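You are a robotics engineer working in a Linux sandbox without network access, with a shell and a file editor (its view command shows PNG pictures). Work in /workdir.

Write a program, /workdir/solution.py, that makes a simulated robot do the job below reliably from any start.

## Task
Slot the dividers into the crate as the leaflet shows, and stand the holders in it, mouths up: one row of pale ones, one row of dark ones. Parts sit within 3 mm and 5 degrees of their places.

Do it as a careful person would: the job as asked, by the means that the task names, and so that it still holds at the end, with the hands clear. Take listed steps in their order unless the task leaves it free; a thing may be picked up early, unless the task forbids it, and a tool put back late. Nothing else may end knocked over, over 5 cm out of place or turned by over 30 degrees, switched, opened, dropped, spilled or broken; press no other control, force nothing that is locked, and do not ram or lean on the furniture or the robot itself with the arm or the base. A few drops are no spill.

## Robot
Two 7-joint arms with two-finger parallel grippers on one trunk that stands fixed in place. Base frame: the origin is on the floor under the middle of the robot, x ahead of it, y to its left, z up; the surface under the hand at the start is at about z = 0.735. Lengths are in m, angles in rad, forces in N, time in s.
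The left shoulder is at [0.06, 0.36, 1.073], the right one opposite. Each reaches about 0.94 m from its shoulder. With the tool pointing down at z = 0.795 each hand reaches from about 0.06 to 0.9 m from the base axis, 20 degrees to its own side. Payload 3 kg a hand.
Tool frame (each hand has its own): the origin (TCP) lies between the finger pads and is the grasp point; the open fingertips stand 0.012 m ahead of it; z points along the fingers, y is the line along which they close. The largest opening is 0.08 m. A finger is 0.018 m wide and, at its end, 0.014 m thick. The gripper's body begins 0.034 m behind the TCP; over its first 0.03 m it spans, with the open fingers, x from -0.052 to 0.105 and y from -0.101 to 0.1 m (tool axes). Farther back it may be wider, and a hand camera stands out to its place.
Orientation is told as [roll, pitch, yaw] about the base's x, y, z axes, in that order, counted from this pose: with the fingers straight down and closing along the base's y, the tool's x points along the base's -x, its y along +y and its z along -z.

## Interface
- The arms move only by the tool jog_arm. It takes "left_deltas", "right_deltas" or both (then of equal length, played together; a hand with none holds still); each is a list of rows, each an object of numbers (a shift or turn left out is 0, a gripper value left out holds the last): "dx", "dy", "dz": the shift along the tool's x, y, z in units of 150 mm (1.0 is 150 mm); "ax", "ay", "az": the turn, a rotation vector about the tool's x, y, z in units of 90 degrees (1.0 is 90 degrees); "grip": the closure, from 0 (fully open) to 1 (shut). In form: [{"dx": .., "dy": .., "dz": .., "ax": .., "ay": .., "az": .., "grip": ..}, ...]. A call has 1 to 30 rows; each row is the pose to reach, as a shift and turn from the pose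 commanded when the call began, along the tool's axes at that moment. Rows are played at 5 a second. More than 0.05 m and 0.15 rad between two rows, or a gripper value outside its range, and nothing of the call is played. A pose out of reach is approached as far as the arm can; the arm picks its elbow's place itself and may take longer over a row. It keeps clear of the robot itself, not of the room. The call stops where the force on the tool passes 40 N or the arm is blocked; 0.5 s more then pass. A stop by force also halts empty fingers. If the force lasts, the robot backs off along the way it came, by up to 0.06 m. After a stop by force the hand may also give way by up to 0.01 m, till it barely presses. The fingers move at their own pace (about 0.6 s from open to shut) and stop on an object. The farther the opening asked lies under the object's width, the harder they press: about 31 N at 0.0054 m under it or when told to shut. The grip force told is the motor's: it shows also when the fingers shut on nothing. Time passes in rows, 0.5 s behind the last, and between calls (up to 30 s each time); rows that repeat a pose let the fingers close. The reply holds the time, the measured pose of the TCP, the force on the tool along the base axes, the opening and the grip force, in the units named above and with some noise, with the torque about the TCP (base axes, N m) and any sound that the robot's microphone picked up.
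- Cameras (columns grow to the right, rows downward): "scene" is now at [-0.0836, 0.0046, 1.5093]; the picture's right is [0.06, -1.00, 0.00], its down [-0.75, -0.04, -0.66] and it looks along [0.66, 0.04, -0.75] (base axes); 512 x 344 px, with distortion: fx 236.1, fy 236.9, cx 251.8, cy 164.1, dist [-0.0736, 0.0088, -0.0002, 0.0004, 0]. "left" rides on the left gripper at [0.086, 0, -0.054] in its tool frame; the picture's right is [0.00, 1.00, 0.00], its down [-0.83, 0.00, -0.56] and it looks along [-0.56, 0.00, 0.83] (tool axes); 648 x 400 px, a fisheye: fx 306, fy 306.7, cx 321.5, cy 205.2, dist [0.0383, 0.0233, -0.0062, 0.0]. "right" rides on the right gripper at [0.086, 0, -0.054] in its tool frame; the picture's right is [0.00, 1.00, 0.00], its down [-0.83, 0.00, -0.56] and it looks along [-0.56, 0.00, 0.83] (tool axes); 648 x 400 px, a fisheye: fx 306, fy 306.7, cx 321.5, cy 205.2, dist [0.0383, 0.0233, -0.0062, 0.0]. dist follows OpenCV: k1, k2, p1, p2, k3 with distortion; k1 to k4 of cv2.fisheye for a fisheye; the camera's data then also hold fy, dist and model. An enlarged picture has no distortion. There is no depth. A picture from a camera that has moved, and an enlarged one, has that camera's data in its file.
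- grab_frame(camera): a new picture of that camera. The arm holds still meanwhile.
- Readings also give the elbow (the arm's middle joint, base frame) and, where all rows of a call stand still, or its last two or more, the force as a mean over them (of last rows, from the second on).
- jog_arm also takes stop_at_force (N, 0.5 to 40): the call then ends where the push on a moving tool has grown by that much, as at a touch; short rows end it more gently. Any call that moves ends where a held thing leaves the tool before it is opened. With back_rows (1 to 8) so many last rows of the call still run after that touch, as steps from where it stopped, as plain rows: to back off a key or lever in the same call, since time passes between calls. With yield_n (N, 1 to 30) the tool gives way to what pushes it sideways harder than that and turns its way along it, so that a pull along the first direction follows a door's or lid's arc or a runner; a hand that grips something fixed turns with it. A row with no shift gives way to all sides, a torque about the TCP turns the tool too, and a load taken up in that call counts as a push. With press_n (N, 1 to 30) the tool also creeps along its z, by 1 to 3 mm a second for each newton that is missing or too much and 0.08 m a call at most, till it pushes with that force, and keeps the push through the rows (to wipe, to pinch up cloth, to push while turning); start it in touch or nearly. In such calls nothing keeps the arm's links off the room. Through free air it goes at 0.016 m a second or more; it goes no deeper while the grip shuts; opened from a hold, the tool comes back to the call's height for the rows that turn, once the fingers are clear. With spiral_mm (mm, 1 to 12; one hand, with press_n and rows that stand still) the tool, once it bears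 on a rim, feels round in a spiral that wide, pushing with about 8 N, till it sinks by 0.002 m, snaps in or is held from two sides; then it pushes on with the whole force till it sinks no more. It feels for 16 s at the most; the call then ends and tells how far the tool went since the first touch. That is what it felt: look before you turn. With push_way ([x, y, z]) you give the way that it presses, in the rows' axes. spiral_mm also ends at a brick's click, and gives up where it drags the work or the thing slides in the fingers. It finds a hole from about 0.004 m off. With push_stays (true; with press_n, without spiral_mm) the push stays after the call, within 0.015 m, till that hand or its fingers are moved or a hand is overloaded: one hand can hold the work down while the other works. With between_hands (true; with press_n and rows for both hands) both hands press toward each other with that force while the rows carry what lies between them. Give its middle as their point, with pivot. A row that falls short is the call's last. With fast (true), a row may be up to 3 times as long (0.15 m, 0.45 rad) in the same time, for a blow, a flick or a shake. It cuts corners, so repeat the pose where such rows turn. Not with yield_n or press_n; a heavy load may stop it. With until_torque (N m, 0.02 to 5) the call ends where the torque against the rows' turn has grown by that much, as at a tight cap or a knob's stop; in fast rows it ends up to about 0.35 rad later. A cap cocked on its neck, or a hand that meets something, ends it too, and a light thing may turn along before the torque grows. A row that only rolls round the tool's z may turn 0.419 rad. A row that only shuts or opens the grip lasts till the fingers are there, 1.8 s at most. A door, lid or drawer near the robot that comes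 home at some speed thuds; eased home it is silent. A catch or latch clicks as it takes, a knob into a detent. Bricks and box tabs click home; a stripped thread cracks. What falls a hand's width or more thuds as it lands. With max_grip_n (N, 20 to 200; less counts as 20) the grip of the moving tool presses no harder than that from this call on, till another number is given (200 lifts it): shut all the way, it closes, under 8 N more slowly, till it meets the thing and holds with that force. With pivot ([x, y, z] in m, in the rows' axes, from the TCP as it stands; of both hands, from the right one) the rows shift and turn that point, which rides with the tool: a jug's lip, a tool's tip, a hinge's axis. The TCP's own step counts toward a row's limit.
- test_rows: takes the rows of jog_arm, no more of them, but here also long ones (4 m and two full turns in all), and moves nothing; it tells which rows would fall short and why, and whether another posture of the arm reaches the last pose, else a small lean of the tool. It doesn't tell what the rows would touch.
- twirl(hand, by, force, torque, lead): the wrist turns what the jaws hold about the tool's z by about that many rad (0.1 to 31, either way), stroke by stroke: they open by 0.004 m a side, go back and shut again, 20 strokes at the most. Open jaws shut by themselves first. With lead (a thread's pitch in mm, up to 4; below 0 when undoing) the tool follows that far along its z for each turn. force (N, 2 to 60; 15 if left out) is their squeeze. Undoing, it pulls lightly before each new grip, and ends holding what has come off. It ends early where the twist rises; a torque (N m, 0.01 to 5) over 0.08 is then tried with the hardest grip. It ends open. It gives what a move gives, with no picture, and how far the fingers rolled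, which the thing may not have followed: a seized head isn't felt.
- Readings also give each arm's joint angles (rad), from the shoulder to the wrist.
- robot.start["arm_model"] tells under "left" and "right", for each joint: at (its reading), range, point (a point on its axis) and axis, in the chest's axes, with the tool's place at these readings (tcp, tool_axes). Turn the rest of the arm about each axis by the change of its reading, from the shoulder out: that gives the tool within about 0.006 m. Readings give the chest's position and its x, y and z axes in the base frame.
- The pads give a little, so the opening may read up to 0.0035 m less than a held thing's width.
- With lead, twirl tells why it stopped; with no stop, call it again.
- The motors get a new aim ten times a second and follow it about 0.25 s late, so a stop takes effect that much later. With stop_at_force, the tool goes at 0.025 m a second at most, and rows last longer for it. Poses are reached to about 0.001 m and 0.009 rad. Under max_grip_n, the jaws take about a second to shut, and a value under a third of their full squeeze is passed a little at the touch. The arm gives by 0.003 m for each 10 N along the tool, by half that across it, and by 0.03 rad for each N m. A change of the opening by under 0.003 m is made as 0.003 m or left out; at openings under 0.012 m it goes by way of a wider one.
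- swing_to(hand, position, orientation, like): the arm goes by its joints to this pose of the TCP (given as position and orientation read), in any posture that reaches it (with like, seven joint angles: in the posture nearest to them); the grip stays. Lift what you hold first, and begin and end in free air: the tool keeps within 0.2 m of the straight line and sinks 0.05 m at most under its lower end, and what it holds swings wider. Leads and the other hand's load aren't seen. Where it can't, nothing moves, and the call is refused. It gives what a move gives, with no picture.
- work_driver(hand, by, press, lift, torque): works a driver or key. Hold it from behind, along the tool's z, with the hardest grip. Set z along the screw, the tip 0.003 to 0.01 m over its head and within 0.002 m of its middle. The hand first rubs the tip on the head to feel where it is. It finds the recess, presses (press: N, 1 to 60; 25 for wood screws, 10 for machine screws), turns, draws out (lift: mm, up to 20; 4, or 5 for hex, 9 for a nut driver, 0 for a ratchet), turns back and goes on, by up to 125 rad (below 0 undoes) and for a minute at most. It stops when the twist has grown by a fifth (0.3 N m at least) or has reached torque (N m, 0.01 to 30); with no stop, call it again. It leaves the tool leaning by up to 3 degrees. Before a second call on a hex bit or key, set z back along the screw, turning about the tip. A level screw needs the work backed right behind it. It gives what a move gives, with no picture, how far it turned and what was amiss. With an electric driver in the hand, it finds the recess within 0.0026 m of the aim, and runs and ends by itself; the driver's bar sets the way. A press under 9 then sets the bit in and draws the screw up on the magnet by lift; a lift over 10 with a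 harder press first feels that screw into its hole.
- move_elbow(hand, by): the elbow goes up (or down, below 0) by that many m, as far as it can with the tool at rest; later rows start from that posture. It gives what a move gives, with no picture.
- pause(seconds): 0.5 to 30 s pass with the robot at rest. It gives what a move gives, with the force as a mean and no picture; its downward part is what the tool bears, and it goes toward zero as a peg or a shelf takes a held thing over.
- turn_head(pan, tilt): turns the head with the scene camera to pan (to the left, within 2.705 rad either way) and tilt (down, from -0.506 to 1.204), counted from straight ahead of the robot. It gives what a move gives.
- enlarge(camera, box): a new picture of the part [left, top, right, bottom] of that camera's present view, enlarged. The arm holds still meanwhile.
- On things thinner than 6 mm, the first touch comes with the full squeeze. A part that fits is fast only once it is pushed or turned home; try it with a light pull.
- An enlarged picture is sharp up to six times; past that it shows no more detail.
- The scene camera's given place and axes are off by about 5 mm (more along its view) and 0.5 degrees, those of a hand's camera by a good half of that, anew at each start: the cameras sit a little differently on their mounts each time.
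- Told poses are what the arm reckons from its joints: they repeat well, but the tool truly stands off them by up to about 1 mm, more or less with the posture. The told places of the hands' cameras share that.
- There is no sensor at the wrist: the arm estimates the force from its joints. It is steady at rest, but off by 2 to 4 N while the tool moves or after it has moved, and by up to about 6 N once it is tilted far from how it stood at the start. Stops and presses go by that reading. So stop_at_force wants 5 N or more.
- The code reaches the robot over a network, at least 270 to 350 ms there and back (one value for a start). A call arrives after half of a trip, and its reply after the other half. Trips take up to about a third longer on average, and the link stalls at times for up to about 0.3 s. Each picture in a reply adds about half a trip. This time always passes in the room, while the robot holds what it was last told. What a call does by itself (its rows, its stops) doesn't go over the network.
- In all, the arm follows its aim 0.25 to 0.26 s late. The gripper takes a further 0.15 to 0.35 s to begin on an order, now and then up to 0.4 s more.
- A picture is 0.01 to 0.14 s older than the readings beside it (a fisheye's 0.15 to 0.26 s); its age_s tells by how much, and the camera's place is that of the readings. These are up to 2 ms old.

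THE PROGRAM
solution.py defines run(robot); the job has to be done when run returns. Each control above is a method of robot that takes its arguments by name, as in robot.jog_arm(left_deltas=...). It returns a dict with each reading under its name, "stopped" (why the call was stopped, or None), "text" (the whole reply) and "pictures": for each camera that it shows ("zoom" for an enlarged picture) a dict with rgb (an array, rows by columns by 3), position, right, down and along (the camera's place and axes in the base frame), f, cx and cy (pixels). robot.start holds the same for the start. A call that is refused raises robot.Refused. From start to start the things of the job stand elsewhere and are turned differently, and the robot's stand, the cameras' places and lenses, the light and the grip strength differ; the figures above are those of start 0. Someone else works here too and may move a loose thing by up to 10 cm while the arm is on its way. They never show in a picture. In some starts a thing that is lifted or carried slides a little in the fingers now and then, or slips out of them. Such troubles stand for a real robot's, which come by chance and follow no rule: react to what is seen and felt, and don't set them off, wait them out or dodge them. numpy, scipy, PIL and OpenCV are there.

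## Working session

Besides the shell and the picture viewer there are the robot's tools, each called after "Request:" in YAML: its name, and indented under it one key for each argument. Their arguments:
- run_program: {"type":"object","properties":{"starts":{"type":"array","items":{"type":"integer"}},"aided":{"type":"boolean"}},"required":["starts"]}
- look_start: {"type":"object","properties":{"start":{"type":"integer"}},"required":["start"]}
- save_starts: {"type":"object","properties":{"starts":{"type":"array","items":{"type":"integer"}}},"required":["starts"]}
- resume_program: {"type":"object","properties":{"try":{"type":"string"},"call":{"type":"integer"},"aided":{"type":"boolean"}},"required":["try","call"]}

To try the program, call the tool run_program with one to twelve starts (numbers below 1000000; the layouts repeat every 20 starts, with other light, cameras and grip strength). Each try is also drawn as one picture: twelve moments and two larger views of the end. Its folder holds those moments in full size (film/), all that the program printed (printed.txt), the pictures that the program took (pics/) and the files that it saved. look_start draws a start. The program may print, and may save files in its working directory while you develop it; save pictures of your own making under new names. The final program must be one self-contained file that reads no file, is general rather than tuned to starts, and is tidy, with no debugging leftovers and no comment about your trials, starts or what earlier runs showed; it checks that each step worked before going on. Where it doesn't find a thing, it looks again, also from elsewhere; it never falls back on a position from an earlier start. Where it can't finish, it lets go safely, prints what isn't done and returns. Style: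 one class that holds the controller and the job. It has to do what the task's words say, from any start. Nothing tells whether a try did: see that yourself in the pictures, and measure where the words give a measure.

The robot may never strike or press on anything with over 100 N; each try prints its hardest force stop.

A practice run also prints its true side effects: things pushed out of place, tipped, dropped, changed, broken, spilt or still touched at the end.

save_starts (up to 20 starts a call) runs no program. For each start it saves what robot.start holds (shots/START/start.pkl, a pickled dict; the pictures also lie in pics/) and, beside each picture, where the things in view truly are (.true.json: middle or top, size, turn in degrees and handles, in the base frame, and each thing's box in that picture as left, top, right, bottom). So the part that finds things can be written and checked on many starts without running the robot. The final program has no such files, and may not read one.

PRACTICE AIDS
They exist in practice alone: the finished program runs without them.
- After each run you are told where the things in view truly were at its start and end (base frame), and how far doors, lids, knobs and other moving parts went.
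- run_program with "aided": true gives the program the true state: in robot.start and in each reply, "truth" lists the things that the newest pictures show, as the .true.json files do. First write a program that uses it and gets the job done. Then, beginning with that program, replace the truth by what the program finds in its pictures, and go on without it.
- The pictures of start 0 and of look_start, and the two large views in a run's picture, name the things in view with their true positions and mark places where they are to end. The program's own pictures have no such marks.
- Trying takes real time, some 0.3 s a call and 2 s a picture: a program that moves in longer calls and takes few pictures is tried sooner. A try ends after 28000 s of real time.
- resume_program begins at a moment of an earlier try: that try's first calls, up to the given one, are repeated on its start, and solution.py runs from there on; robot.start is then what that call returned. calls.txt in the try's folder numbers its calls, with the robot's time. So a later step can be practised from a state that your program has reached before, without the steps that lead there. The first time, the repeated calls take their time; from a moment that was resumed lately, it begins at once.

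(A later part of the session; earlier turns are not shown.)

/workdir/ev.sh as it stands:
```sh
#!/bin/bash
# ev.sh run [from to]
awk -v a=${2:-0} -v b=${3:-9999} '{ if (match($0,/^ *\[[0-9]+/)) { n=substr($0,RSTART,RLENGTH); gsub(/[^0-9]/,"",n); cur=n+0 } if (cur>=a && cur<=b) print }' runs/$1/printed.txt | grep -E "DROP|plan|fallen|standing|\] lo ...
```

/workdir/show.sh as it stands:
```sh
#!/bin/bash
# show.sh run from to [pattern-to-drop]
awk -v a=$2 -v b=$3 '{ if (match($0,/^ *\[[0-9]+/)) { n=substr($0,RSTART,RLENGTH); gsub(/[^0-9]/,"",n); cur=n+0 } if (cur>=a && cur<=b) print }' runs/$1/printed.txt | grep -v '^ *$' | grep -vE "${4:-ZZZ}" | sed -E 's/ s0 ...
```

Request:
run_program:
  starts: [64,65,66,67,68,69,70,71,72,73,74,75]

```text
start 64: the program ran to its end; ended at 768 s after 414 calls; force stops 0; side effects: none; picture: runs/029_start64/film.png
truly, at the start (base frame, m): carrying crate middle [0.601, 0.077, 0.77], turned -75.0 degrees; long divider middle [0.385, 0.1, 0.772], turned -90.0 degrees; short divider middle [0.59, -0.15, 0.772], turned 0.0 degrees; short divider middle [0.59, -0.205, 0.772], turned 0.0 degrees; short divider middle [0.59, -0.26, 0.772], turned 0.0 degrees; bare holder middle [0.429, 0.374, 0.794], turned -12.0 degrees; bare holder middle [0.568, 0.56, 0.794], turned -97.0 degrees; bare holder middle [0.736, 0.359, 0.794], turned -71.0 degrees; bare holder middle [0.428, -0.227, 0.794], turned -14.0 degrees; stained holder middle [0.453, 0.566, 0.794], turned 108.0 degrees; stained holder middle [0.628, 0.341, 0.794], turned -165.0 degrees; stained holder middle [0.731, 0.476, 0.794], turned 34.0 degrees; stained holder middle [0.404, -0.111, 0.794], turned -2.0 degrees; leaflet middle [0.872,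 0.007, 0.868], turned -93.0 degrees
truly, at the end (base frame, m): carrying crate middle [0.601, 0.077, 0.77], turned -75.0 degrees; long divider middle [0.601, 0.077, 0.772], turned -75.0 degrees; short divider middle [0.602, 0.077, 0.772], turned -165.0 degrees; short divider middle [0.581, 0.15, 0.772], turned -165.0 degrees; bare holder middle [0.608, 0.197, 0.802], turned -75.0 degrees; bare holder middle [0.628, 0.124, 0.802], turned -165.0 degrees; bare holder middle [0.648, 0.05, 0.802], turned -165.0 degrees; bare holder middle [0.668, -0.022, 0.802], turned 16.0 degrees; stained holder middle [0.555, 0.103, 0.802], turned 105.0 degrees; stained holder middle [0.535, 0.177, 0.802], turned -165.0 degrees; stained holder middle [0.575, 0.032, 0.802], turned 16.0 degrees; stained holder middle [0.595, -0.043, 0.802], turned 15.0 degrees

start 65: the program ran to its end; ended at 750 s after 398 calls; force stops 0; side effects: none; picture: runs/029_start65/film.png
truly, at the start (base frame, m): carrying crate middle [0.525, -0.098, 0.77], turned -91.0 degrees; long divider middle [0.335, -0.1, 0.772], turned -90.0 degrees; short divider middle [0.54, -0.35, 0.772], turned 0.0 degrees; short divider middle [0.54, -0.405, 0.772], turned 0.0 degrees; short divider middle [0.54, -0.46, 0.772], turned 0.0 degrees; bare holder middle [0.364, 0.204, 0.794], turned 98.0 degrees; bare holder middle [0.555, 0.256, 0.794], turned 66.0 degrees; bare holder middle [0.579, 0.141, 0.794], turned -172.0 degrees; bare holder middle [0.421, -0.541, 0.794], turned -168.0 degrees; stained holder middle [0.358, 0.361, 0.794], turned -78.0 degrees; stained holder middle [0.466, 0.138, 0.794], turned -80.0 degrees; stained holder middle [0.693, 0.283, 0.794], turned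 -65.0 degrees; stained holder middle [0.374, -0.356, 0.794], turned 99.0 degrees; leaflet middle [0.821, -0.066, 0.868], turned -83.0 degrees
truly, at the end (base frame, m): carrying crate middle [0.525, -0.099, 0.77], turned -91.0 degrees; long divider middle [0.525, -0.099, 0.772], turned -91.0 degrees; short divider middle [0.526, -0.099, 0.772], turned 179.0 degrees; short divider middle [0.527, -0.023, 0.772], turned 179.0 degrees; bare holder middle [0.566, 0.014, 0.802], turned -1.0 degrees; bare holder middle [0.565, -0.061, 0.802], turned 89.0 degrees; bare holder middle [0.564, -0.137, 0.802], turned -91.0 degrees; bare holder middle [0.562, -0.213, 0.802], turned -91.0 degrees; stained holder middle [0.489, -0.06, 0.802], turned 178.0 degrees; stained holder middle [0.49, 0.017, 0.802], turned -91.0 degrees; stained holder middle [0.487, -0.135, 0.802], turned -91.0 degrees; stained holder middle [0.485, -0.212, 0.802], turned -1.0 degrees

start 66: the program ran to its end; ended at 727 s after 409 calls; force stops 0; side effects: none; picture: runs/029_start66/film.png
truly, at the start (base frame, m): carrying crate middle [0.49, 0.068, 0.77], turned -80.0 degrees; long divider middle [0.335, 0.1, 0.772], turned -90.0 degrees; short divider middle [0.54, -0.15, 0.772], turned 0.0 degrees; short divider middle [0.54, -0.205, 0.772], turned 0.0 degrees; short divider middle [0.54, -0.26, 0.772], turned 0.0 degrees; bare holder middle [0.765, 0.326, 0.794], turned -126.0 degrees; bare holder middle [0.577, 0.448, 0.794], turned -85.0 degrees; bare holder middle [0.537, 0.322, 0.794], turned -40.0 degrees; bare holder middle [0.394, -0.254, 0.794], turned -25.0 degrees; stained holder middle [0.347, 0.482, 0.794], turned -15.0 degrees; stained holder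 middle [0.405, 0.351, 0.794], turned -104.0 degrees; stained holder middle [0.584, 0.588, 0.794], turned -34.0 degrees; stained holder middle [0.699, -0.322, 0.794], turned -55.0 degrees; leaflet middle [0.798, 0.038, 0.868], turned -85.0 degrees
truly, at the end (base frame, m): carrying crate middle [0.49, 0.068, 0.77], turned -80.0 degrees; long divider middle [0.49, 0.068, 0.772], turned -80.0 degrees; short divider middle [0.49, 0.069, 0.772], turned -170.0 degrees; short divider middle [0.477, 0.143, 0.772], turned -169.0 degrees; bare holder middle [0.534, 0.038, 0.802], turned -170.0 degrees; bare holder middle [0.52, 0.113, 0.802], turned -79.0 degrees; bare holder middle [0.507, 0.188, 0.802], turned -80.0 degrees; bare holder middle [0.548, -0.036, 0.802], turned -79.0 degrees; stained holder middle [0.445, 0.099, 0.802], turned -169.0 degrees; stained holder middle [0.431, 0.175, 0.802], turned -79.0 degrees; stained holder middle [0.46, 0.025, 0.802], turned -79.0 degrees; stained holder middle [0.473, -0.05, 0.802], turned -80.0 degrees

start 67: the program ran to its end; ended at 1072 s after 545 calls; force stops 0; side effects: none; picture: runs/029_start67/film.png
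truly, at the start (base frame, m): carrying crate middle [0.6, 0.068, 0.77], turned -82.0 degrees; long divider middle [0.435, 0.1, 0.772], turned -90.0 degrees; short divider middle [0.64, -0.15, 0.772], turned 0.0 degrees; short divider middle [0.64, -0.205, 0.772], turned 0.0 degrees; short divider middle [0.64, -0.26, 0.772], turned 0.0 degrees; bare holder middle [0.495, 0.346, 0.794], turned -31.0 degrees; bare holder middle [0.645, 0.585, 0.794], turned 121.0 degrees; bare holder middle [0.619, 0.322, 0.794], turned -89.0 degrees; bare holder middle [0.6, -0.34, 0.794], turned 160.0 degrees; stained holder middle [0.5, 0.558, 0.794], turned -66.0 degrees; stained holder middle [0.479, 0.455, 0.794], turned -1.0 degrees; stained holder middle [0.782, 0.525, 0.794], turned -7.0 degrees; stained holder middle [0.496, -0.173, 0.794], turned -8.0 degrees; leaflet middle [0.866, 0.091, 0.868], turned -87.0 degrees
truly, at the end (base frame, m): carrying crate middle [0.601, 0.068, 0.77], turned -82.0 degrees; long divider middle [0.601, 0.068, 0.772], turned -82.0 degrees; short divider middle [0.611, -0.007, 0.772], turned -172.0 degrees; short divider middle [0.601, 0.068, 0.772], turned -172.0 degrees; short divider middle [0.59, 0.144, 0.772], turned -172.0 degrees; bare holder middle [0.633, 0.111, 0.802], turned 8.0 degrees; bare holder middle [0.644, 0.036, 0.802], turned -82.0 degrees; bare holder middle [0.624, 0.187, 0.802], turned -83.0 degrees; bare holder middle [0.654, -0.041, 0.802], turned -172.0 degrees; stained holder middle [0.559, 0.101, 0.802], turned -82.0 degrees; stained holder middle [0.547, 0.176, 0.802], turned -82.0 degrees; stained holder middle [0.568, 0.026, 0.802], turned 8.0 degrees; stained holder middle [0.578, -0.049, 0.802], turned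 8.0 degrees

start 68: the program ran to its end; ended at 759 s after 409 calls; force stops 0; side effects: none; picture: runs/029_start68/film.png
truly, at the start (base frame, m): carrying crate middle [0.615, -0.005, 0.77], turned -98.0 degrees; long divider middle [0.435, 0.0, 0.772], turned -90.0 degrees; short divider middle [0.64, -0.25, 0.772], turned 0.0 degrees; short divider middle [0.64, -0.305, 0.772], turned 0.0 degrees; short divider middle [0.64, -0.36, 0.772], turned 0.0 degrees; bare holder middle [0.578, 0.28, 0.794], turned 70.0 degrees; bare holder middle [0.567, 0.465, 0.794], turned 82.0 degrees; bare holder middle [0.681, 0.302, 0.794], turned -101.0 degrees; bare holder middle [0.497, -0.327, 0.794], turned -82.0 degrees; stained holder middle [0.444, 0.495, 0.794], turned -92.0 degrees; stained holder middle [0.798, 0.357, 0.794], turned 84.0 degrees; stained holder middle [0.714, 0.465, 0.794], turned 100.0 degrees; stained holder middle [0.683, -0.445, 0.794], turned -106.0 degrees
truly, at the end (base frame, m): carrying crate middle [0.615, -0.005, 0.77], turned -98.0 degrees; long divider middle [0.615, -0.005, 0.772], turned -98.0 degrees; short divider middle [0.604, -0.08, 0.772], turned -8.0 degrees; short divider middle [0.615, -0.005, 0.772], turned -8.0 degrees; short divider middle [0.626, 0.07, 0.772], turned -8.0 degrees; bare holder middle [0.669, 0.102, 0.802], turned 81.0 degrees; bare holder middle [0.647, -0.047, 0.802], turned 82.0 degrees; bare holder middle [0.658, 0.028, 0.802], turned -99.0 degrees; bare holder middle [0.635, -0.123, 0.802], turned 172.0 degrees; stained holder middle [0.593, 0.113, 0.802], turned -98.0 degrees; stained holder middle [0.572, -0.036, 0.802], turned 82.0 degrees; stained holder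 middle [0.584, 0.04, 0.802], turned 82.0 degrees; stained holder middle [0.561, -0.112, 0.802], turned -98.0 degrees

start 69: the program ran to its end; ended at 772 s after 419 calls; force stops 0; side effects: none; picture: runs/029_start69/film.png
truly, at the start (base frame, m): carrying crate middle [0.457, 0.002, 0.77], turned -87.0 degrees; long divider middle [0.285, 0.0, 0.772], turned -90.0 degrees; short divider middle [0.49, -0.25, 0.772], turned 0.0 degrees; short divider middle [0.49, -0.305, 0.772], turned 0.0 degrees; short divider middle [0.49, -0.36, 0.772], turned 0.0 degrees; bare holder middle [0.411, 0.492, 0.794], turned -66.0 degrees; bare holder middle [0.305, 0.243, 0.794], turned -1.0 degrees; bare holder middle [0.625, 0.201, 0.794], turned -92.0 degrees; bare holder middle [0.402, -0.451, 0.794], turned 22.0 degrees; stained holder middle [0.344, 0.369, 0.794], turned -60.0 degrees; stained holder middle [0.505, 0.26, 0.794], turned -54.0 degrees; stained holder middle [0.608, 0.42, 0.794], turned -29.0 degrees; stained holder middle [0.326, -0.273, 0.794], turned -35.0 degrees; leaflet middle [0.74, -0.091, 0.868], turned -82.0 degrees
truly, at the end (base frame, m): carrying crate middle [0.457, 0.002, 0.77], turned -87.0 degrees; long divider middle [0.457, 0.002, 0.772], turned -87.0 degrees; short divider middle [0.457, 0.002, 0.772], turned -177.0 degrees; short divider middle [0.453, 0.078, 0.772], turned 3.0 degrees; bare holder middle [0.498, -0.033, 0.802], turned -178.0 degrees; bare holder middle [0.488, 0.119, 0.802], turned -87.0 degrees; bare holder middle [0.493, 0.043, 0.802], turned -87.0 degrees; bare holder middle [0.502, -0.11, 0.802], turned 93.0 degrees; stained holder middle [0.417, 0.038, 0.802], turned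 -177.0 degrees; stained holder middle [0.412, 0.114, 0.802], turned -87.0 degrees; stained holder middle [0.421, -0.037, 0.802], turned -87.0 degrees; stained holder middle [0.425, -0.114, 0.802], turned -177.0 degrees

start 70: the program ran to its end; ended at 1212 s after 593 calls; force stops 0; side effects: none; picture: runs/029_start70/film.png
truly, at the start (base frame, m): carrying crate middle [0.484, -0.019, 0.77], turned -89.0 degrees; long divider middle [0.335, 0.0, 0.772], turned -90.0 degrees; short divider middle [0.54, -0.25, 0.772], turned 0.0 degrees; short divider middle [0.54, -0.305, 0.772], turned 0.0 degrees; short divider middle [0.54, -0.36, 0.772], turned 0.0 degrees; bare holder middle [0.321, 0.333, 0.794], turned 159.0 degrees; bare holder middle [0.465, 0.215, 0.794], turned -166.0 degrees; bare holder middle [0.469, 0.321, 0.794], turned -60.0 degrees; bare holder middle [0.428, -0.465, 0.794], turned -30.0 degrees; stained holder middle [0.442, 0.437, 0.794], turned -41.0 degrees; stained holder middle [0.667, 0.31, 0.794], turned -138.0 degrees; stained holder middle [0.586, 0.498, 0.794], turned 31.0 degrees; stained holder middle [0.334, -0.291, 0.794], turned 121.0 degrees; leaflet middle [0.789, -0.133, 0.868], turned -84.0 degrees; work gloves middle [0.853, 0.448, 0.748], turned -78.0 degrees
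truly, at the end (base frame, m): carrying crate middle [0.484, -0.019, 0.77], turned -89.0 degrees; long divider middle [0.484, -0.019, 0.772], turned -89.0 degrees; short divider middle [0.486, -0.095, 0.772], turned 1.0 degrees; short divider middle [0.483, 0.056, 0.772], turned 1.0 degrees; short divider middle [0.485, -0.019, 0.772], turned 1.0 degrees; bare holder middle [0.523, -0.056, 0.802], turned 92.0 degrees; bare holder middle [0.52, 0.095, 0.802], turned -179.0 degrees; bare holder middle [0.522, 0.021, 0.802], turned -89.0 degrees; bare holder middle [0.526, -0.133, 0.802], turned 91.0 degrees; stained holder middle [0.443, 0.094, 0.802], turned 1.0 degrees; stained holder middle [0.445, 0.018, 0.802], turned -179.0 degrees; stained holder middle [0.447, -0.057, 0.802], turned 91.0 degrees; stained holder middle [0.447, -0.135, 0.802], turned 2.0 degrees

start 71: the program ran to its end; ended at 691 s after 375 calls; force stops 0; side effects: none; picture: runs/029_start71/film.png
truly, at the start (base frame, m): carrying crate middle [0.513, -0.024, 0.77], turned -91.0 degrees; long divider middle [0.385, -0.05, 0.772], turned -90.0 degrees; short divider middle [0.59, -0.3, 0.772], turned 0.0 degrees; short divider middle [0.59, -0.355, 0.772], turned 0.0 degrees; short divider middle [0.59, -0.41, 0.772], turned 0.0 degrees; bare holder middle [0.36, 0.195, 0.794], turned 73.0 degrees; bare holder middle [0.525, 0.38, 0.794], turned -41.0 degrees; bare holder middle [0.715, 0.11, 0.794], turned -8.0 degrees; bare holder middle [0.404, -0.455, 0.794], turned -42.0 degrees; stained holder middle [0.38, 0.313, 0.794], turned 135.0 degrees; stained holder middle [0.575, 0.234, 0.794], turned -72.0 degrees; stained holder middle [0.716, 0.336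, 0.794], turned -65.0 degrees; stained holder middle [0.677, -0.118, 0.794], turned 118.0 degrees; leaflet middle [0.87, -0.117, 0.868], turned -91.0 degrees
truly, at the end (base frame, m): carrying crate middle [0.513, -0.024, 0.77], turned -91.0 degrees; long divider middle [0.513, -0.024, 0.772], turned -91.0 degrees; short divider middle [0.511, -0.1, 0.772], turned -1.0 degrees; short divider middle [0.513, -0.024, 0.772], turned -1.0 degrees; short divider middle [0.515, 0.052, 0.772], turned -1.0 degrees; bare holder middle [0.554, 0.088, 0.802], turned -2.0 degrees; bare holder middle [0.553, 0.011, 0.802], turned -92.0 degrees; bare holder middle [0.55, -0.064, 0.802], turned -91.0 degrees; bare holder middle [0.55, -0.139, 0.802], turned 88.0 degrees; stained holder middle [0.476, 0.015, 0.802], turned 88.0 degrees; stained holder middle [0.477, 0.09, 0.802], turned -92.0 degrees; stained holder middle [0.474, -0.06, 0.802], turned -92.0 degrees; stained holder middle [0.472, -0.137, 0.802], turned 88.0 degrees

start 72: the program ran to its end; ended at 734 s after 402 calls; force stops 0; side effects: none; picture: runs/029_start72/film.png
truly, at the start (base frame, m): carrying crate middle [0.555, 0.0, 0.77], turned -90.0 degrees; long divider middle [0.385, 0.0, 0.772], turned -90.0 degrees; short divider middle [0.59, -0.25, 0.772], turned 0.0 degrees; short divider middle [0.59, -0.305, 0.772], turned 0.0 degrees; short divider middle [0.59, -0.36, 0.772], turned 0.0 degrees; bare holder middle [0.393, 0.25, 0.794], turned 117.0 degrees; bare holder middle [0.713, 0.066, 0.794], turned 175.0 degrees; bare holder middle [0.688, 0.31, 0.794], turned 95.0 degrees; bare holder middle [0.531, -0.438, 0.794], turned 166.0 degrees; stained holder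 middle [0.435, 0.358, 0.794], turned -180.0 degrees; stained holder middle [0.532, 0.244, 0.794], turned 132.0 degrees; stained holder middle [0.549, 0.422, 0.794], turned 99.0 degrees; stained holder middle [0.427, -0.256, 0.794], turned -98.0 degrees; leaflet middle [0.886, -0.085, 0.868], turned -85.0 degrees
truly, at the end (base frame, m): carrying crate middle [0.555, 0.0, 0.77], turned -90.0 degrees; long divider middle [0.555, 0.0, 0.772], turned -90.0 degrees; short divider middle [0.555, -0.076, 0.772], turned -180.0 degrees; short divider middle [0.555, 0.0, 0.772], turned 180.0 degrees; short divider middle [0.556, 0.076, 0.772], turned 180.0 degrees; bare holder middle [0.594, 0.115, 0.802], turned -180.0 degrees; bare holder middle [0.593, -0.038, 0.802], turned -90.0 degrees; bare holder middle [0.593, 0.04, 0.802], turned 90.0 degrees; bare holder middle [0.594, -0.115, 0.802], turned -179.0 degrees; stained holder middle [0.517, 0.039, 0.802], turned 90.0 degrees; stained holder middle [0.517, 0.115, 0.802], turned 90.0 degrees; stained holder middle [0.518, -0.038, 0.802], turned 90.0 degrees; stained holder middle [0.518, -0.114, 0.802], turned 0.0 degrees

start 73: the program ran to its end; ended at 671 s after 361 calls; force stops 0; side effects: none; picture: runs/029_start73/film.png
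truly, at the start (base frame, m): carrying crate middle [0.62, 0.132, 0.77], turned -86.0 degrees; long divider middle [0.435, 0.15, 0.772], turned -90.0 degrees; short divider middle [0.64, -0.1, 0.772], turned 0.0 degrees; short divider middle [0.64, -0.155, 0.772], turned 0.0 degrees; short divider middle [0.64, -0.21, 0.772], turned 0.0 degrees; bare holder middle [0.44, 0.42, 0.794], turned 129.0 degrees; bare holder middle [0.566, 0.368, 0.794], turned -97.0 degrees; bare holder middle [0.723, 0.432, 0.794], turned 7.0 degrees; bare holder middle [0.441, -0.268, 0.794], turned 40.0 degrees; stained holder middle [0.669, 0.539, 0.794], turned -51.0 degrees; stained holder middle [0.52, 0.587, 0.794], turned -6.0 degrees; stained holder middle [0.415, 0.558, 0.794], turned 160.0 degrees; stained holder middle [0.44, -0.088, 0.794], turned 169.0 degrees
truly, at the end (base frame, m): carrying crate middle [0.621, 0.132, 0.77], turned -86.0 degrees; long divider middle [0.621, 0.132, 0.772], turned -86.0 degrees; short divider middle [0.626, 0.057, 0.772], turned 4.0 degrees; short divider middle [0.621, 0.132, 0.772], turned 4.0 degrees; short divider middle [0.616, 0.208, 0.772], turned 4.0 degrees; bare holder middle [0.657, 0.173, 0.802], turned 94.0 degrees; bare holder middle [0.651, 0.25, 0.802], turned -86.0 degrees; bare holder middle [0.662, 0.097, 0.802], turned 4.0 degrees; bare holder middle [0.668, 0.02, 0.802], turned 94.0 degrees; stained holder middle [0.586, 0.093, 0.802], turned -86.0 degrees; stained holder middle [0.58, 0.168, 0.802], turned -86.0 degrees; stained holder middle [0.573, 0.243, 0.802], turned -176.0 degrees; stained holder middle [0.592, 0.015, 0.802], turned -176.0 degrees

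start 74: the program ran to its end; ended at 785 s after 450 calls; force stops 0; side effects: none; picture: runs/029_start74/film.png
truly, at the start (base frame, m): carrying crate middle [0.571, 0.11, 0.77], turned -102.0 degrees; long divider middle [0.385, 0.1, 0.772], turned -90.0 degrees; short divider middle [0.59, -0.15, 0.772], turned 0.0 degrees; short divider middle [0.59, -0.205, 0.772], turned 0.0 degrees; short divider middle [0.59, -0.26, 0.772], turned 0.0 degrees; bare holder middle [0.364, 0.329, 0.794], turned 12.0 degrees; bare holder middle [0.732, 0.493, 0.794], turned -34.0 degrees; bare holder middle [0.606, 0.457, 0.794], turned -20.0 degrees; bare holder middle [0.634, -0.359, 0.794], turned -11.0 degrees; stained holder middle [0.416, 0.445, 0.794], turned -156.0 degrees; stained holder middle [0.522, 0.355, 0.794], turned -86.0 degrees; stained holder middle [0.365, 0.569, 0.794], turned -91.0 degrees; stained holder middle [0.434, -0.162, 0.794], turned 9.0 degrees; leaflet middle [0.865, 0.004, 0.868], turned -80.0 degrees; marker pen middle [0.89, -0.34, 0.744], turned -65.0 degrees
truly, at the end (base frame, m): carrying crate middle [0.571, 0.11, 0.77], turned -102.0 degrees; long divider middle [0.571, 0.11, 0.772], turned -102.0 degrees; short divider middle [0.555, 0.036, 0.772], turned -12.0 degrees; short divider middle [0.587, 0.185, 0.772], turned 168.0 degrees; bare holder middle [0.633, 0.214, 0.802], turned -102.0 degrees; bare holder middle [0.601, 0.065, 0.802], turned -102.0 degrees; bare holder middle [0.617, 0.14, 0.802], turned -102.0 degrees; bare holder middle [0.585, -0.008, 0.802], turned -12.0 degrees; stained holder middle [0.542, 0.156, 0.802], turned 168.0 degrees; stained holder middle [0.558, 0.23,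 0.802], turned -12.0 degrees; stained holder middle [0.527, 0.081, 0.802], turned 168.0 degrees; stained holder middle [0.511, 0.007, 0.802], turned -12.0 degrees

start 75: the program ran to its end; ended at 1232 s after 575 calls; force stops 0; side effects: cr stained is still touched; picture: runs/029_start75/film.png
truly, at the start (base frame, m): carrying crate middle [0.508, 0.088, 0.77], turned 81.0 degrees; long divider middle [0.335, 0.1, 0.772], turned -90.0 degrees; short divider middle [0.54, -0.15, 0.772], turned 0.0 degrees; short divider middle [0.54, -0.205, 0.772], turned 0.0 degrees; short divider middle [0.54, -0.26, 0.772], turned 0.0 degrees; bare holder middle [0.342, 0.34, 0.794], turned -15.0 degrees; bare holder middle [0.477, 0.492, 0.794], turned -118.0 degrees; bare holder middle [0.732, 0.313, 0.794], turned 9.0 degrees; bare holder middle [0.357, -0.28, 0.794], turned 25.0 degrees; stained holder middle [0.369, 0.504, 0.794], turned -22.0 degrees; stained holder middle [0.568, 0.361, 0.794], turned -178.0 degrees; stained holder middle [0.639, 0.56, 0.794], turned -158.0 degrees; stained holder middle [0.335, -0.175, 0.794], turned 18.0 degrees; leaflet middle [0.784, -0.008, 0.868], turned -104.0 degrees
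truly, at the end (base frame, m): carrying crate middle [0.508, 0.088, 0.77], turned 81.0 degrees; long divider middle [0.507, 0.088, 0.772], turned -99.0 degrees; short divider middle [0.495, 0.013, 0.772], turned 171.0 degrees; short divider middle [0.52, 0.163, 0.772], turned -9.0 degrees; bare holder middle [0.563, 0.194, 0.802], turned -10.0 degrees; bare holder middle [0.551, 0.119, 0.802], turned 170.0 degrees; bare holder middle [0.539, 0.044, 0.802], turned -10.0 degrees; bare holder middle [0.525, -0.031, 0.802], turned -10.0 degrees; stained holder middle [0.476, 0.131, 0.802], turned -99.0 degrees; stained holder middle [0.488, 0.206, 0.802], turned -99.0 degrees; stained holder middle [0.464, 0.056, 0.802], turned -99.0 degrees; stained holder middle [0.452, -0.018, 0.802], turned 81.0 degrees; leaflet middle [0.784, -0.008, 0.868], turned -104.0 degrees
```

```bash
cd /workdir; for s in 64 65 66 67 68 69 70 71 72 73 74 75; do echo "== $s"; W=170 ./ev.sh 029_start$s | head -32; done
```

```text
== 64
Done: the dividers and both rows of holders are in the crate.
real 1691 cpu 99 calls 414
== 65
Done: the dividers and both rows of holders are in the crate.
real 1601 cpu 93 calls 398
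== 66
[295] standing dark(0.456,0.313,0.794 y74 l0 s0.81)
Done: the dividers and both rows of holders are in the crate.
real 1586 cpu 95 calls 409
== 67
   [310] TEXT ['stop 5 (left hand): the held thing left the tool']
[311] lost pale(0.645,0.585,0.940 y-59.1 l0.2 s0.69) 0.0000
[333] fallen pale(0.594,0.560,0.766 y-163.4 l87 s0.69) fit[s0.75 n654]
[335] plan pale(0.594,0.560,0.766 y-163.4 l87 s0.69) left 12.1 grip[[7,0,60] z[-1,0,-0] w64 sk0]
   [344] TEXT ['heard: thud','stop 8 (left hand): the held thing left the tool']
[344] lost pale(0.615,0.361,0.913 y-133.2 l87.2 s0.69) 0.0546
[367] fallen pale(0.617,0.369,0.767 y49.8 l86.9 s0.69) fit[s0.72 n781]
[369] plan pale(0.617,0.369,0.767 y49.8 l86.9 s0.69) left 3.3 grip[[14,0,98] z[-0.82,0,-0.57] w67 sk0]
[383] set down m[-0.5,0.5,0.7,-1.8,2.2,-1.8]
[460] standing dark(0.402,0.405,0.794 y83.9 l0 s0.77)
Done: the dividers and both rows of holders are in the crate.
real 2130 cpu 220 calls 545
== 68
[108] set down m[-2.1,0.8,0.9,3.8,3.6,6.2]
[195] standing pale(0.523,-0.265,0.794 y2.5 l0 s0.80)
Done: the dividers and both rows of holders are in the crate.
real 1617 cpu 98 calls 409
== 69
[189] lost pale(0.304,0.244,0.853 y-0.2 l0.4 s0.84) 0.0100
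[200] standing pale(0.305,0.243,0.794 y0 l0 s0.85)
Done: the dividers and both rows of holders are in the crate.
real 1660 cpu 96 calls 419
== 70
   [112] TEXT ['stop 9 (right hand): the held thing left the tool']
[113] lost short(0.521,-0.216,0.910 y0.1 l0.3 s0.72) 0.0000
[134] fallen short(0.536,-0.252,0.764 y170.8 l89.7 s0.72) fit[s0.86 n588]
[136] plan short(0.536,-0.252,0.764 y170.8 l89.7 s0.72) right 10 grip[[74,-12,29] z[-0.3,0.96,0] w58 sk0 taker-0.02]
[320] standing pale(0.342,0.261,0.794 y70.9 l0 s0.80)
   [380] TEXT ['heard: thud','stop 13 (left hand): the held thing left the tool']
[381] lost dark(0.446,0.245,0.940 y-67.3 l0 s0.79) 0.0000
[402] fallen dark(0.283,0.298,0.768 y-159.9 l87.2 s0.79) fit[s0.76 n643]
[422] plan dark(0.283,0.298,0.768 y-159.9 l87.2 s0.79) left 8.9 grip[[10,0,25] z[-0.91,0,0.42] w60 sk0]
[436] set down m[0.1,0.6,0.1,4.1,1,4.2]
[446] plan dark(0.361,0.274,0.768 y31.1 l86.2 s0.79) left 2.9 grip[[14,0,98] z[-0.82,0,-0.57] w67 sk0]
[461] set down m[0.5,0.4,0.2,5.8,0.2,-6.9]
   [516] TEXT ['stop 9 (left hand): the held thing left the tool']
[517] lost dark(0.570,0.429,0.939 y-63.2 l0.3 s0.74) 0.0000
[539] fallen dark(0.492,0.430,0.768 y-146.5 l86.9 s0.74) fit[s0.73 n791]
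[541] plan dark(0.492,0.430,0.768 y-146.5 l86.9 s0.74) left 2.8 grip[[16,0,95] z[-0.42,0,-0.91] w67 sk0]
[557] set down m[-0.1,0.1,2,-1.6,3.6,-0.5]
Done: the dividers and both rows of holders are in the crate.
real 2397 cpu 289 calls 593
== 71
Done: the dividers and both rows of holders are in the crate.
real 1537 cpu 90 calls 375
== 72
Done: the dividers and both rows of holders are in the crate.
real 1571 cpu 93 calls 402
== 73
Done: the dividers and both rows of holders are in the crate.
real 1480 cpu 86 calls 361
== 74
Done: the dividers and both rows of holders are in the crate.
real 1763 cpu 106 calls 450
== 75
   [57] TEXT ['stop 6 (left hand): the held thing left the tool']
[57] lost long(0.507,0.087,0.805 y-99.2 l0 s0.76) 0.0000
[80] fallen long(0.508,0.087,0.772 y-99.4 l0.1 s0.76) fit[s0.79 n1222]
[195] standing pale(0.420,0.328,0.794 y73.8 l0 s0.76)
   [390] TEXT ['heard: thud','stop 11 (left hand): the held thing left the tool']
[391] lost dark(0.597,0.431,0.940 y-76.6 l0.3 s0.69) 0.0000
[412] fallen dark(0.497,0.449,0.767 y-171.8 l86.9 s0.69) fit[s0.72 n753]
[414] plan dark(0.497,0.449,0.767 y-171.8 l86.9 s0.69) left 3.1 grip[[14,0,95] z[-0.91,0,-0.42] w67 sk0]
   [422] TEXT ['heard: thud','stop 17 (left hand): the held thing left the tool']
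[422] lost dark(0.500,0.394,0.948 y6.5 l35.5 s0.69) 0.0198
[454] fallen dark(0.345,0.374,0.794 y10.9 l179.8 s0.69) fit[s0.76 n582]
[458] plan dark(0.345,0.374,0.794 y10.9 l179.8 s0.69) left 9.4 grip[[10,0,25] z[-0.91,0,0.42] w60 sk0]
[474] set down m[-0.1,-0.2,-0.5,-3.2,-0.2,-0.5]
[498] plan dark(0.355,0.339,0.768 y44.2 l86.2 s0.69) right 3.7 grip[[12,0,100] z[-0.71,0,-0.71] w68 sk0]
[514] set down m[-2.5,3.6,0.4,1.2,1.7,-2.9]
[532] standing dark(0.418,0.378,0.794 y44.7 l0 s0.75)
DEV CAP
real 2501 cpu 467 calls 575
```

```bash
cd /workdir && cat chk.py; ls runs/029_start64 runs/029_start64/film | head -40; tail -5 runs/029_start64/calls.txt
```

```text
"""stdin lines: start: cx cy yaw | L x y yaw | S x y yaw ; ... | H x y yaw ; ...   (mm, deg)"""
import sys,numpy as np
for line in sys.stdin:
    if not line.strip(): continue
    name,rest=line.split(':'); g=[[list(map(float,p.split())) for p in part.split(';') if p.strip()] for part in rest.split('|')]
    cx,cy,cw=g[0][0]; cw=(cw%180)-180; c,s=np.cos(np.radians(cw)),np.sin(np.radians(cw)); out=[]
    for kind,items,places,off,per in zip('LSPD',g[1:],([(0,0)],[(k*76,0) for k in (-1,0,1)],[(k*76,38) for k in (-1.5,-.5,.5,1.5)],[(k*76,-38) for k in (-1.5,-.5,.5,1.5)]),(0,90,0,0),(180,180,90,90)):
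        e=[min(np.hypot((x-cx)*c+(y-cy)*s-a,-(x-cx)*s+(y-cy)*c-b) for a,b in places) for x,y,w in items]
        d=[abs((w-cw-off+per/2)%per-per/2) for x,y,w in items]
        out.append(f"{kind}{len(items)} {max(e,default=0):.1f}mm {max(d,default=0):.0f}d")
    print(name,' | '.join(out))
runs/029_start64:
calls.txt
cases.pkl
film
film.png
log.pkl
pics
printed.txt
solution.py

runs/029_start64/film:
00_0s.png
01_27s.png
02_57s.png
03_113s.png
04_144s.png
05_187s.png
06_252s.png
07_324s.png
08_404s.png
09_505s.png
10_634s.png
11_768s.png
410 754.1 s grab_frame
411 758.4 s jog_arm
412 758.8 s grab_frame
413 763.8 s jog_arm
414 767.7 s jog_arm
```

```bash
cd /workdir && python3 chk.py <<'EOF'
64: 601 77 -75 | 601 77 -75 | 602 77 -165; 581 150 -165 | 608 197 -75; 628 124 -165; 648 50 -165; 668 -22 16 | 555 103 105; 535 177 -165; 575 32 16; 595 -43 15
65: 525 -99 -91 | 525 -99 -91 | 526 -99 179; 527 -23 179 | 566 14 -1; 565 -61 89; 564 -137 -91; 562 -213 -91 | 489 -60 178; 490 17 -91; 487 -135 -91; 485 -212 -1
66: 490 68 -80 | 490 68 -80 | 490 69 -170; 477 143 -169 | 534 38 -170; 520 113 -79; 507 188 -80; 548 -36 -79 | 445 99 -169; 431 175 -79; 460 25 -79; 473 -50 -80
67: 601 68 -82 | 601 68 -82 | 611 -7 -172; 601 68 -172; 590 144 -172 | 633 111 8; 644 36 -82; 624 187 -83; 654 -41 -172 | 559 101 -82; 547 176 -82; 568 26 8; 578 -49 8
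68: 615 -5 -98 | 615 -5 -98 | 604 -80 -8; 615 -5 -8; 626 70 -8 | 669 102 81; 647 -47 82; 658 28 -99; 635 -123 172 | 593 113 -98; 572 -36 82; 584 40 82; 561 -112 -98
69: 457 2 -87 | 457 2 -87 | 457 2 -177; 453 78 3 | 498 -33 -178; 488 119 -87; 493 43 -87; 502 -110 93 | 417 38 -177; 412 114 -87; 421 -37 -87; 425 -114 -177
70: 484 -19 -89 | 484 -19 -89 | 486 -95 1; 483 56 1; 485 -19 1 | 523 -56 92; 520 95 -179; 522 21 -89; 526 -133 91 | 443 94 1; 445 18 -179; 447 -57 91; 447 -135 2
71: 513 -24 -91 | 513 -24 -91 | 511 -100 -1; 513 -24 -1; 515 52 -1 | 554 88 -2; 553 11 -92; 550 -64 -91; 550 -139 88 | 476 15 88; 477 90 -92; 474 -60 -92; 472 -137 88
72: 555 0 -90 | 555 0 -90 | 555 -76 -180; 555 0 180; 556 76 180 | 594 115 -180; 593 -38 -90; 593 40 90; 594 -115 -179 | 517 39 90; 517 115 90; 518 -38 90; 518 -114 0
73: 621 132 -86 | 621 132 -86 | 626 57 4; 621 132 4; 616 208 4 | 657 173 94; 651 250 -86; 662 97 4; 668 20 94 | 586 93 -86; 580 168 -86; 573 243 -176; 592 15 -176
74: 571 110 -102 | 571 110 -102 | 555 36 -12; 587 185 168 | 633 214 -102; 601 65 -102; 617 140 -102; 585 -8 -12 | 542 156 168; 558 230 -12; 527 81 168; 511 7 -12
75: 508 88 81 | 507 88 -99 | 495 13 171; 520 163 -9 | 563 194 -10; 551 119 170; 539 44 -10; 525 -31 -10 | 476 131 -99; 488 206 -99; 464 56 -99; 452 -18 81
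EOF
echo; W=190 ./show.sh 029_start68 80 112 "fits|\] crate" ; echo; W=190 ./show.sh 029_start75 474 533 "fits|\] crate|update (dark|pale).*l0.0" | cut -c1-170 | awk 'NR<6 || NR>17'; echo; grep -c "fall short" runs/029_*/printed.txt; grep -h "fall short" runs/029_start74/printed.txt | cut -c1-120 | head -50 | awk 'NR%4==1'
```

```text
64 L1 0.0mm 0d | S2 1.0mm 0d | P4 1.5mm 1d | D4 1.8mm 1d
65 L1 0.0mm 0d | S2 1.0mm 0d | P4 1.8mm 0d | D4 1.7mm 1d
66 L1 0.0mm 0d | S2 1.0mm 1d | P4 1.8mm 1d | D4 2.2mm 1d
67 L1 0.0mm 0d | S3 0.9mm 0d | P4 1.5mm 1d | D4 1.7mm 0d
68 L1 0.0mm 0d | S3 0.5mm 0d | P4 1.8mm 1d | D4 2.5mm 0d
69 L1 0.0mm 0d | S2 0.1mm 0d | P4 1.5mm 1d | D4 1.1mm 0d
70 L1 0.0mm 0d | S3 1.0mm 0d | P4 2.1mm 1d | D4 1.7mm 1d
71 L1 0.0mm 0d | S3 0.7mm 0d | P4 2.7mm 1d | D4 1.4mm 1d
72 L1 0.0mm 0d | S3 1.0mm 0d | P4 2.0mm 1d | D4 1.0mm 0d
73 L1 0.0mm 0d | S3 0.9mm 0d | P4 1.6mm 0d | D4 2.1mm 0d
74 L1 0.0mm 0d | S2 0.7mm 0d | P4 1.5mm 0d | D4 1.1mm 0d
75 L1 1.0mm 0d | S2 1.1mm 0d | P4 2.7mm 1d | D4 0.9mm 0d

[83] load short( s0.74) 0.82 m[0.3,-0.1,-0.0,2.5,-2.9,0.1]
[83] off m[0.3,0.5,0.3]
[84] lowered 0.05 0.00 [-0.3,0.1,0.1]
[87] load short( s0.74) 0.77 m[0.1,-0.1,0.1,2.1,-2.1,-0.1]
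[88] lowered 0 0.00 [-2.4,-1.1,7.7]
[91] load short( s0.74) 0.83 m[-0.4,-0.0,0.0,1.5,-4.2,-0.5]
[94] check short(0.604,-0.080,0.772 y-8.3 l0.0 s0.74) fit[s0.94 n109] m[0.0,0.1,0.0,0.0,0.0,2.1]
[95] plan pale(0.497,-0.328,0.794 y7.8 l0.0 s0.80) right 1.6343 grip[[0.0,-31.0,100.0] z[0.0,0.05,-1.0] w5 sk0.0]
[97] update pale(0.497,-0.328,0.794 y7.8 l0.0 s0.80) 0.85 m[-0.6,0.2,-0.0,0.4,0.1,3.0]
[99] descended 0.0018
[100] gripped pale(0.496,-0.327,0.794 y7.9 l0.0 s0.80) 0.00 0.0050
[105] load pale( s0.80) 0.69 m[-2.7,0.0,-0.2,1.2,-3.5,3.0]
[108] set down m[-2.1,0.8,0.9,3.8,3.6,6.2]
[111] update pale(0.435,-0.286,0.794 y180.0 l0.0 s0.80) 0.82 m[-0.8,0.9,-0.0,0.1,0.6,3.4]
[112] plan short(0.640,-0.306,0.772 y0.0 l0.0 s0.65) right 3.4931 grip[[-45.0,0.0,49.0] z[0.0,0.0,-1.0] w6 sk0]

[474] set down m[-0.1,-0.2,-0.5,-3.2,-0.2,-0.5]
[477] update dark(0.355,0.339,0.767 y45.0 l87.2 s0.69) 0.81 m[0.1,-0.1,-0.4,-4.0,17.1,-0.9]
   [478] TEXT ['left hand would fall short: row 5,6,7,8 (row 5: joint 4 at its end (1 is at the shoulder); short by 0.021 m and 2.775 rad; another posture of the arm reac
   [479] TEXT ['left hand would fall short: row 5,6,7,8 (row 5: joint 4 at its end (1 is at the shoulder); short by 0.02 m and 2.775 rad; another posture of the arm reach
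   [480] TEXT ['left hand would fall short: row 5,6,7,8 (row 5: joint 4 at its end (1 is at the shoulder); short by 0.02 m and 2.705 rad; another posture of the arm reach
   [496] TEXT ["left hand would fall short: row 4,5,6,7 (row 4: the arm would meet the robot's body; short by 0.071 m and 0.436 rad; another posture of the arm reaches th
   [497] TEXT ["left hand would fall short: row 2,3,4,5,6 (row 2: the arm would meet the robot's body; short by 0.078 m and 0.262 rad; another posture of the arm reaches 
[498] plan dark(0.355,0.339,0.768 y44.2 l86.2 s0.69) right 3.7891 grip[[12.0,0.0,100.0] z[-0.71,0.0,-0.71] w68 sk0.0]
[502] update dark(0.355,0.339,0.768 y44.2 l86.2 s0.69) 0.71 m[0.5,0.4,0.3,0.0,-9.0,3.9]
[504] descended 0.0040
[505] gripped dark(0.354,0.339,0.768 y48.0 l86.7 s0.69) 0.06 0.0677
[511] load dark( s0.69) 0.70 m[-2.5,-0.1,-0.7,20.1,-2.0,-7.5]
[514] set down m[-2.5,3.6,0.4,1.2,1.7,-2.9]
[520] plan dark(0.416,0.375,0.794 y-136.6 l0.0 s0.69) left 1.6614 grip[[0.0,-31.0,100.0] z[0.0,0.05,-1.0] w5 sk0.0]
[532] standing dark(0.418,0.378,0.794 y44.7 l0.0 s0.75)

runs/029_start64/printed.txt:0
runs/029_start65/printed.txt:6
runs/029_start66/printed.txt:0
runs/029_start67/printed.txt:0
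runs/029_start68/printed.txt:0
runs/029_start69/printed.txt:2
runs/029_start70/printed.txt:24
runs/029_start71/printed.txt:0
runs/029_start72/printed.txt:2
runs/029_start73/printed.txt:0
runs/029_start74/printed.txt:2
runs/029_start75/printed.txt:19
   [165] TEXT ['right hand would fall short: row 5, 6, 7, 8 (row 5: joint 7 at its end (1 is at the shoulder); short by 
```

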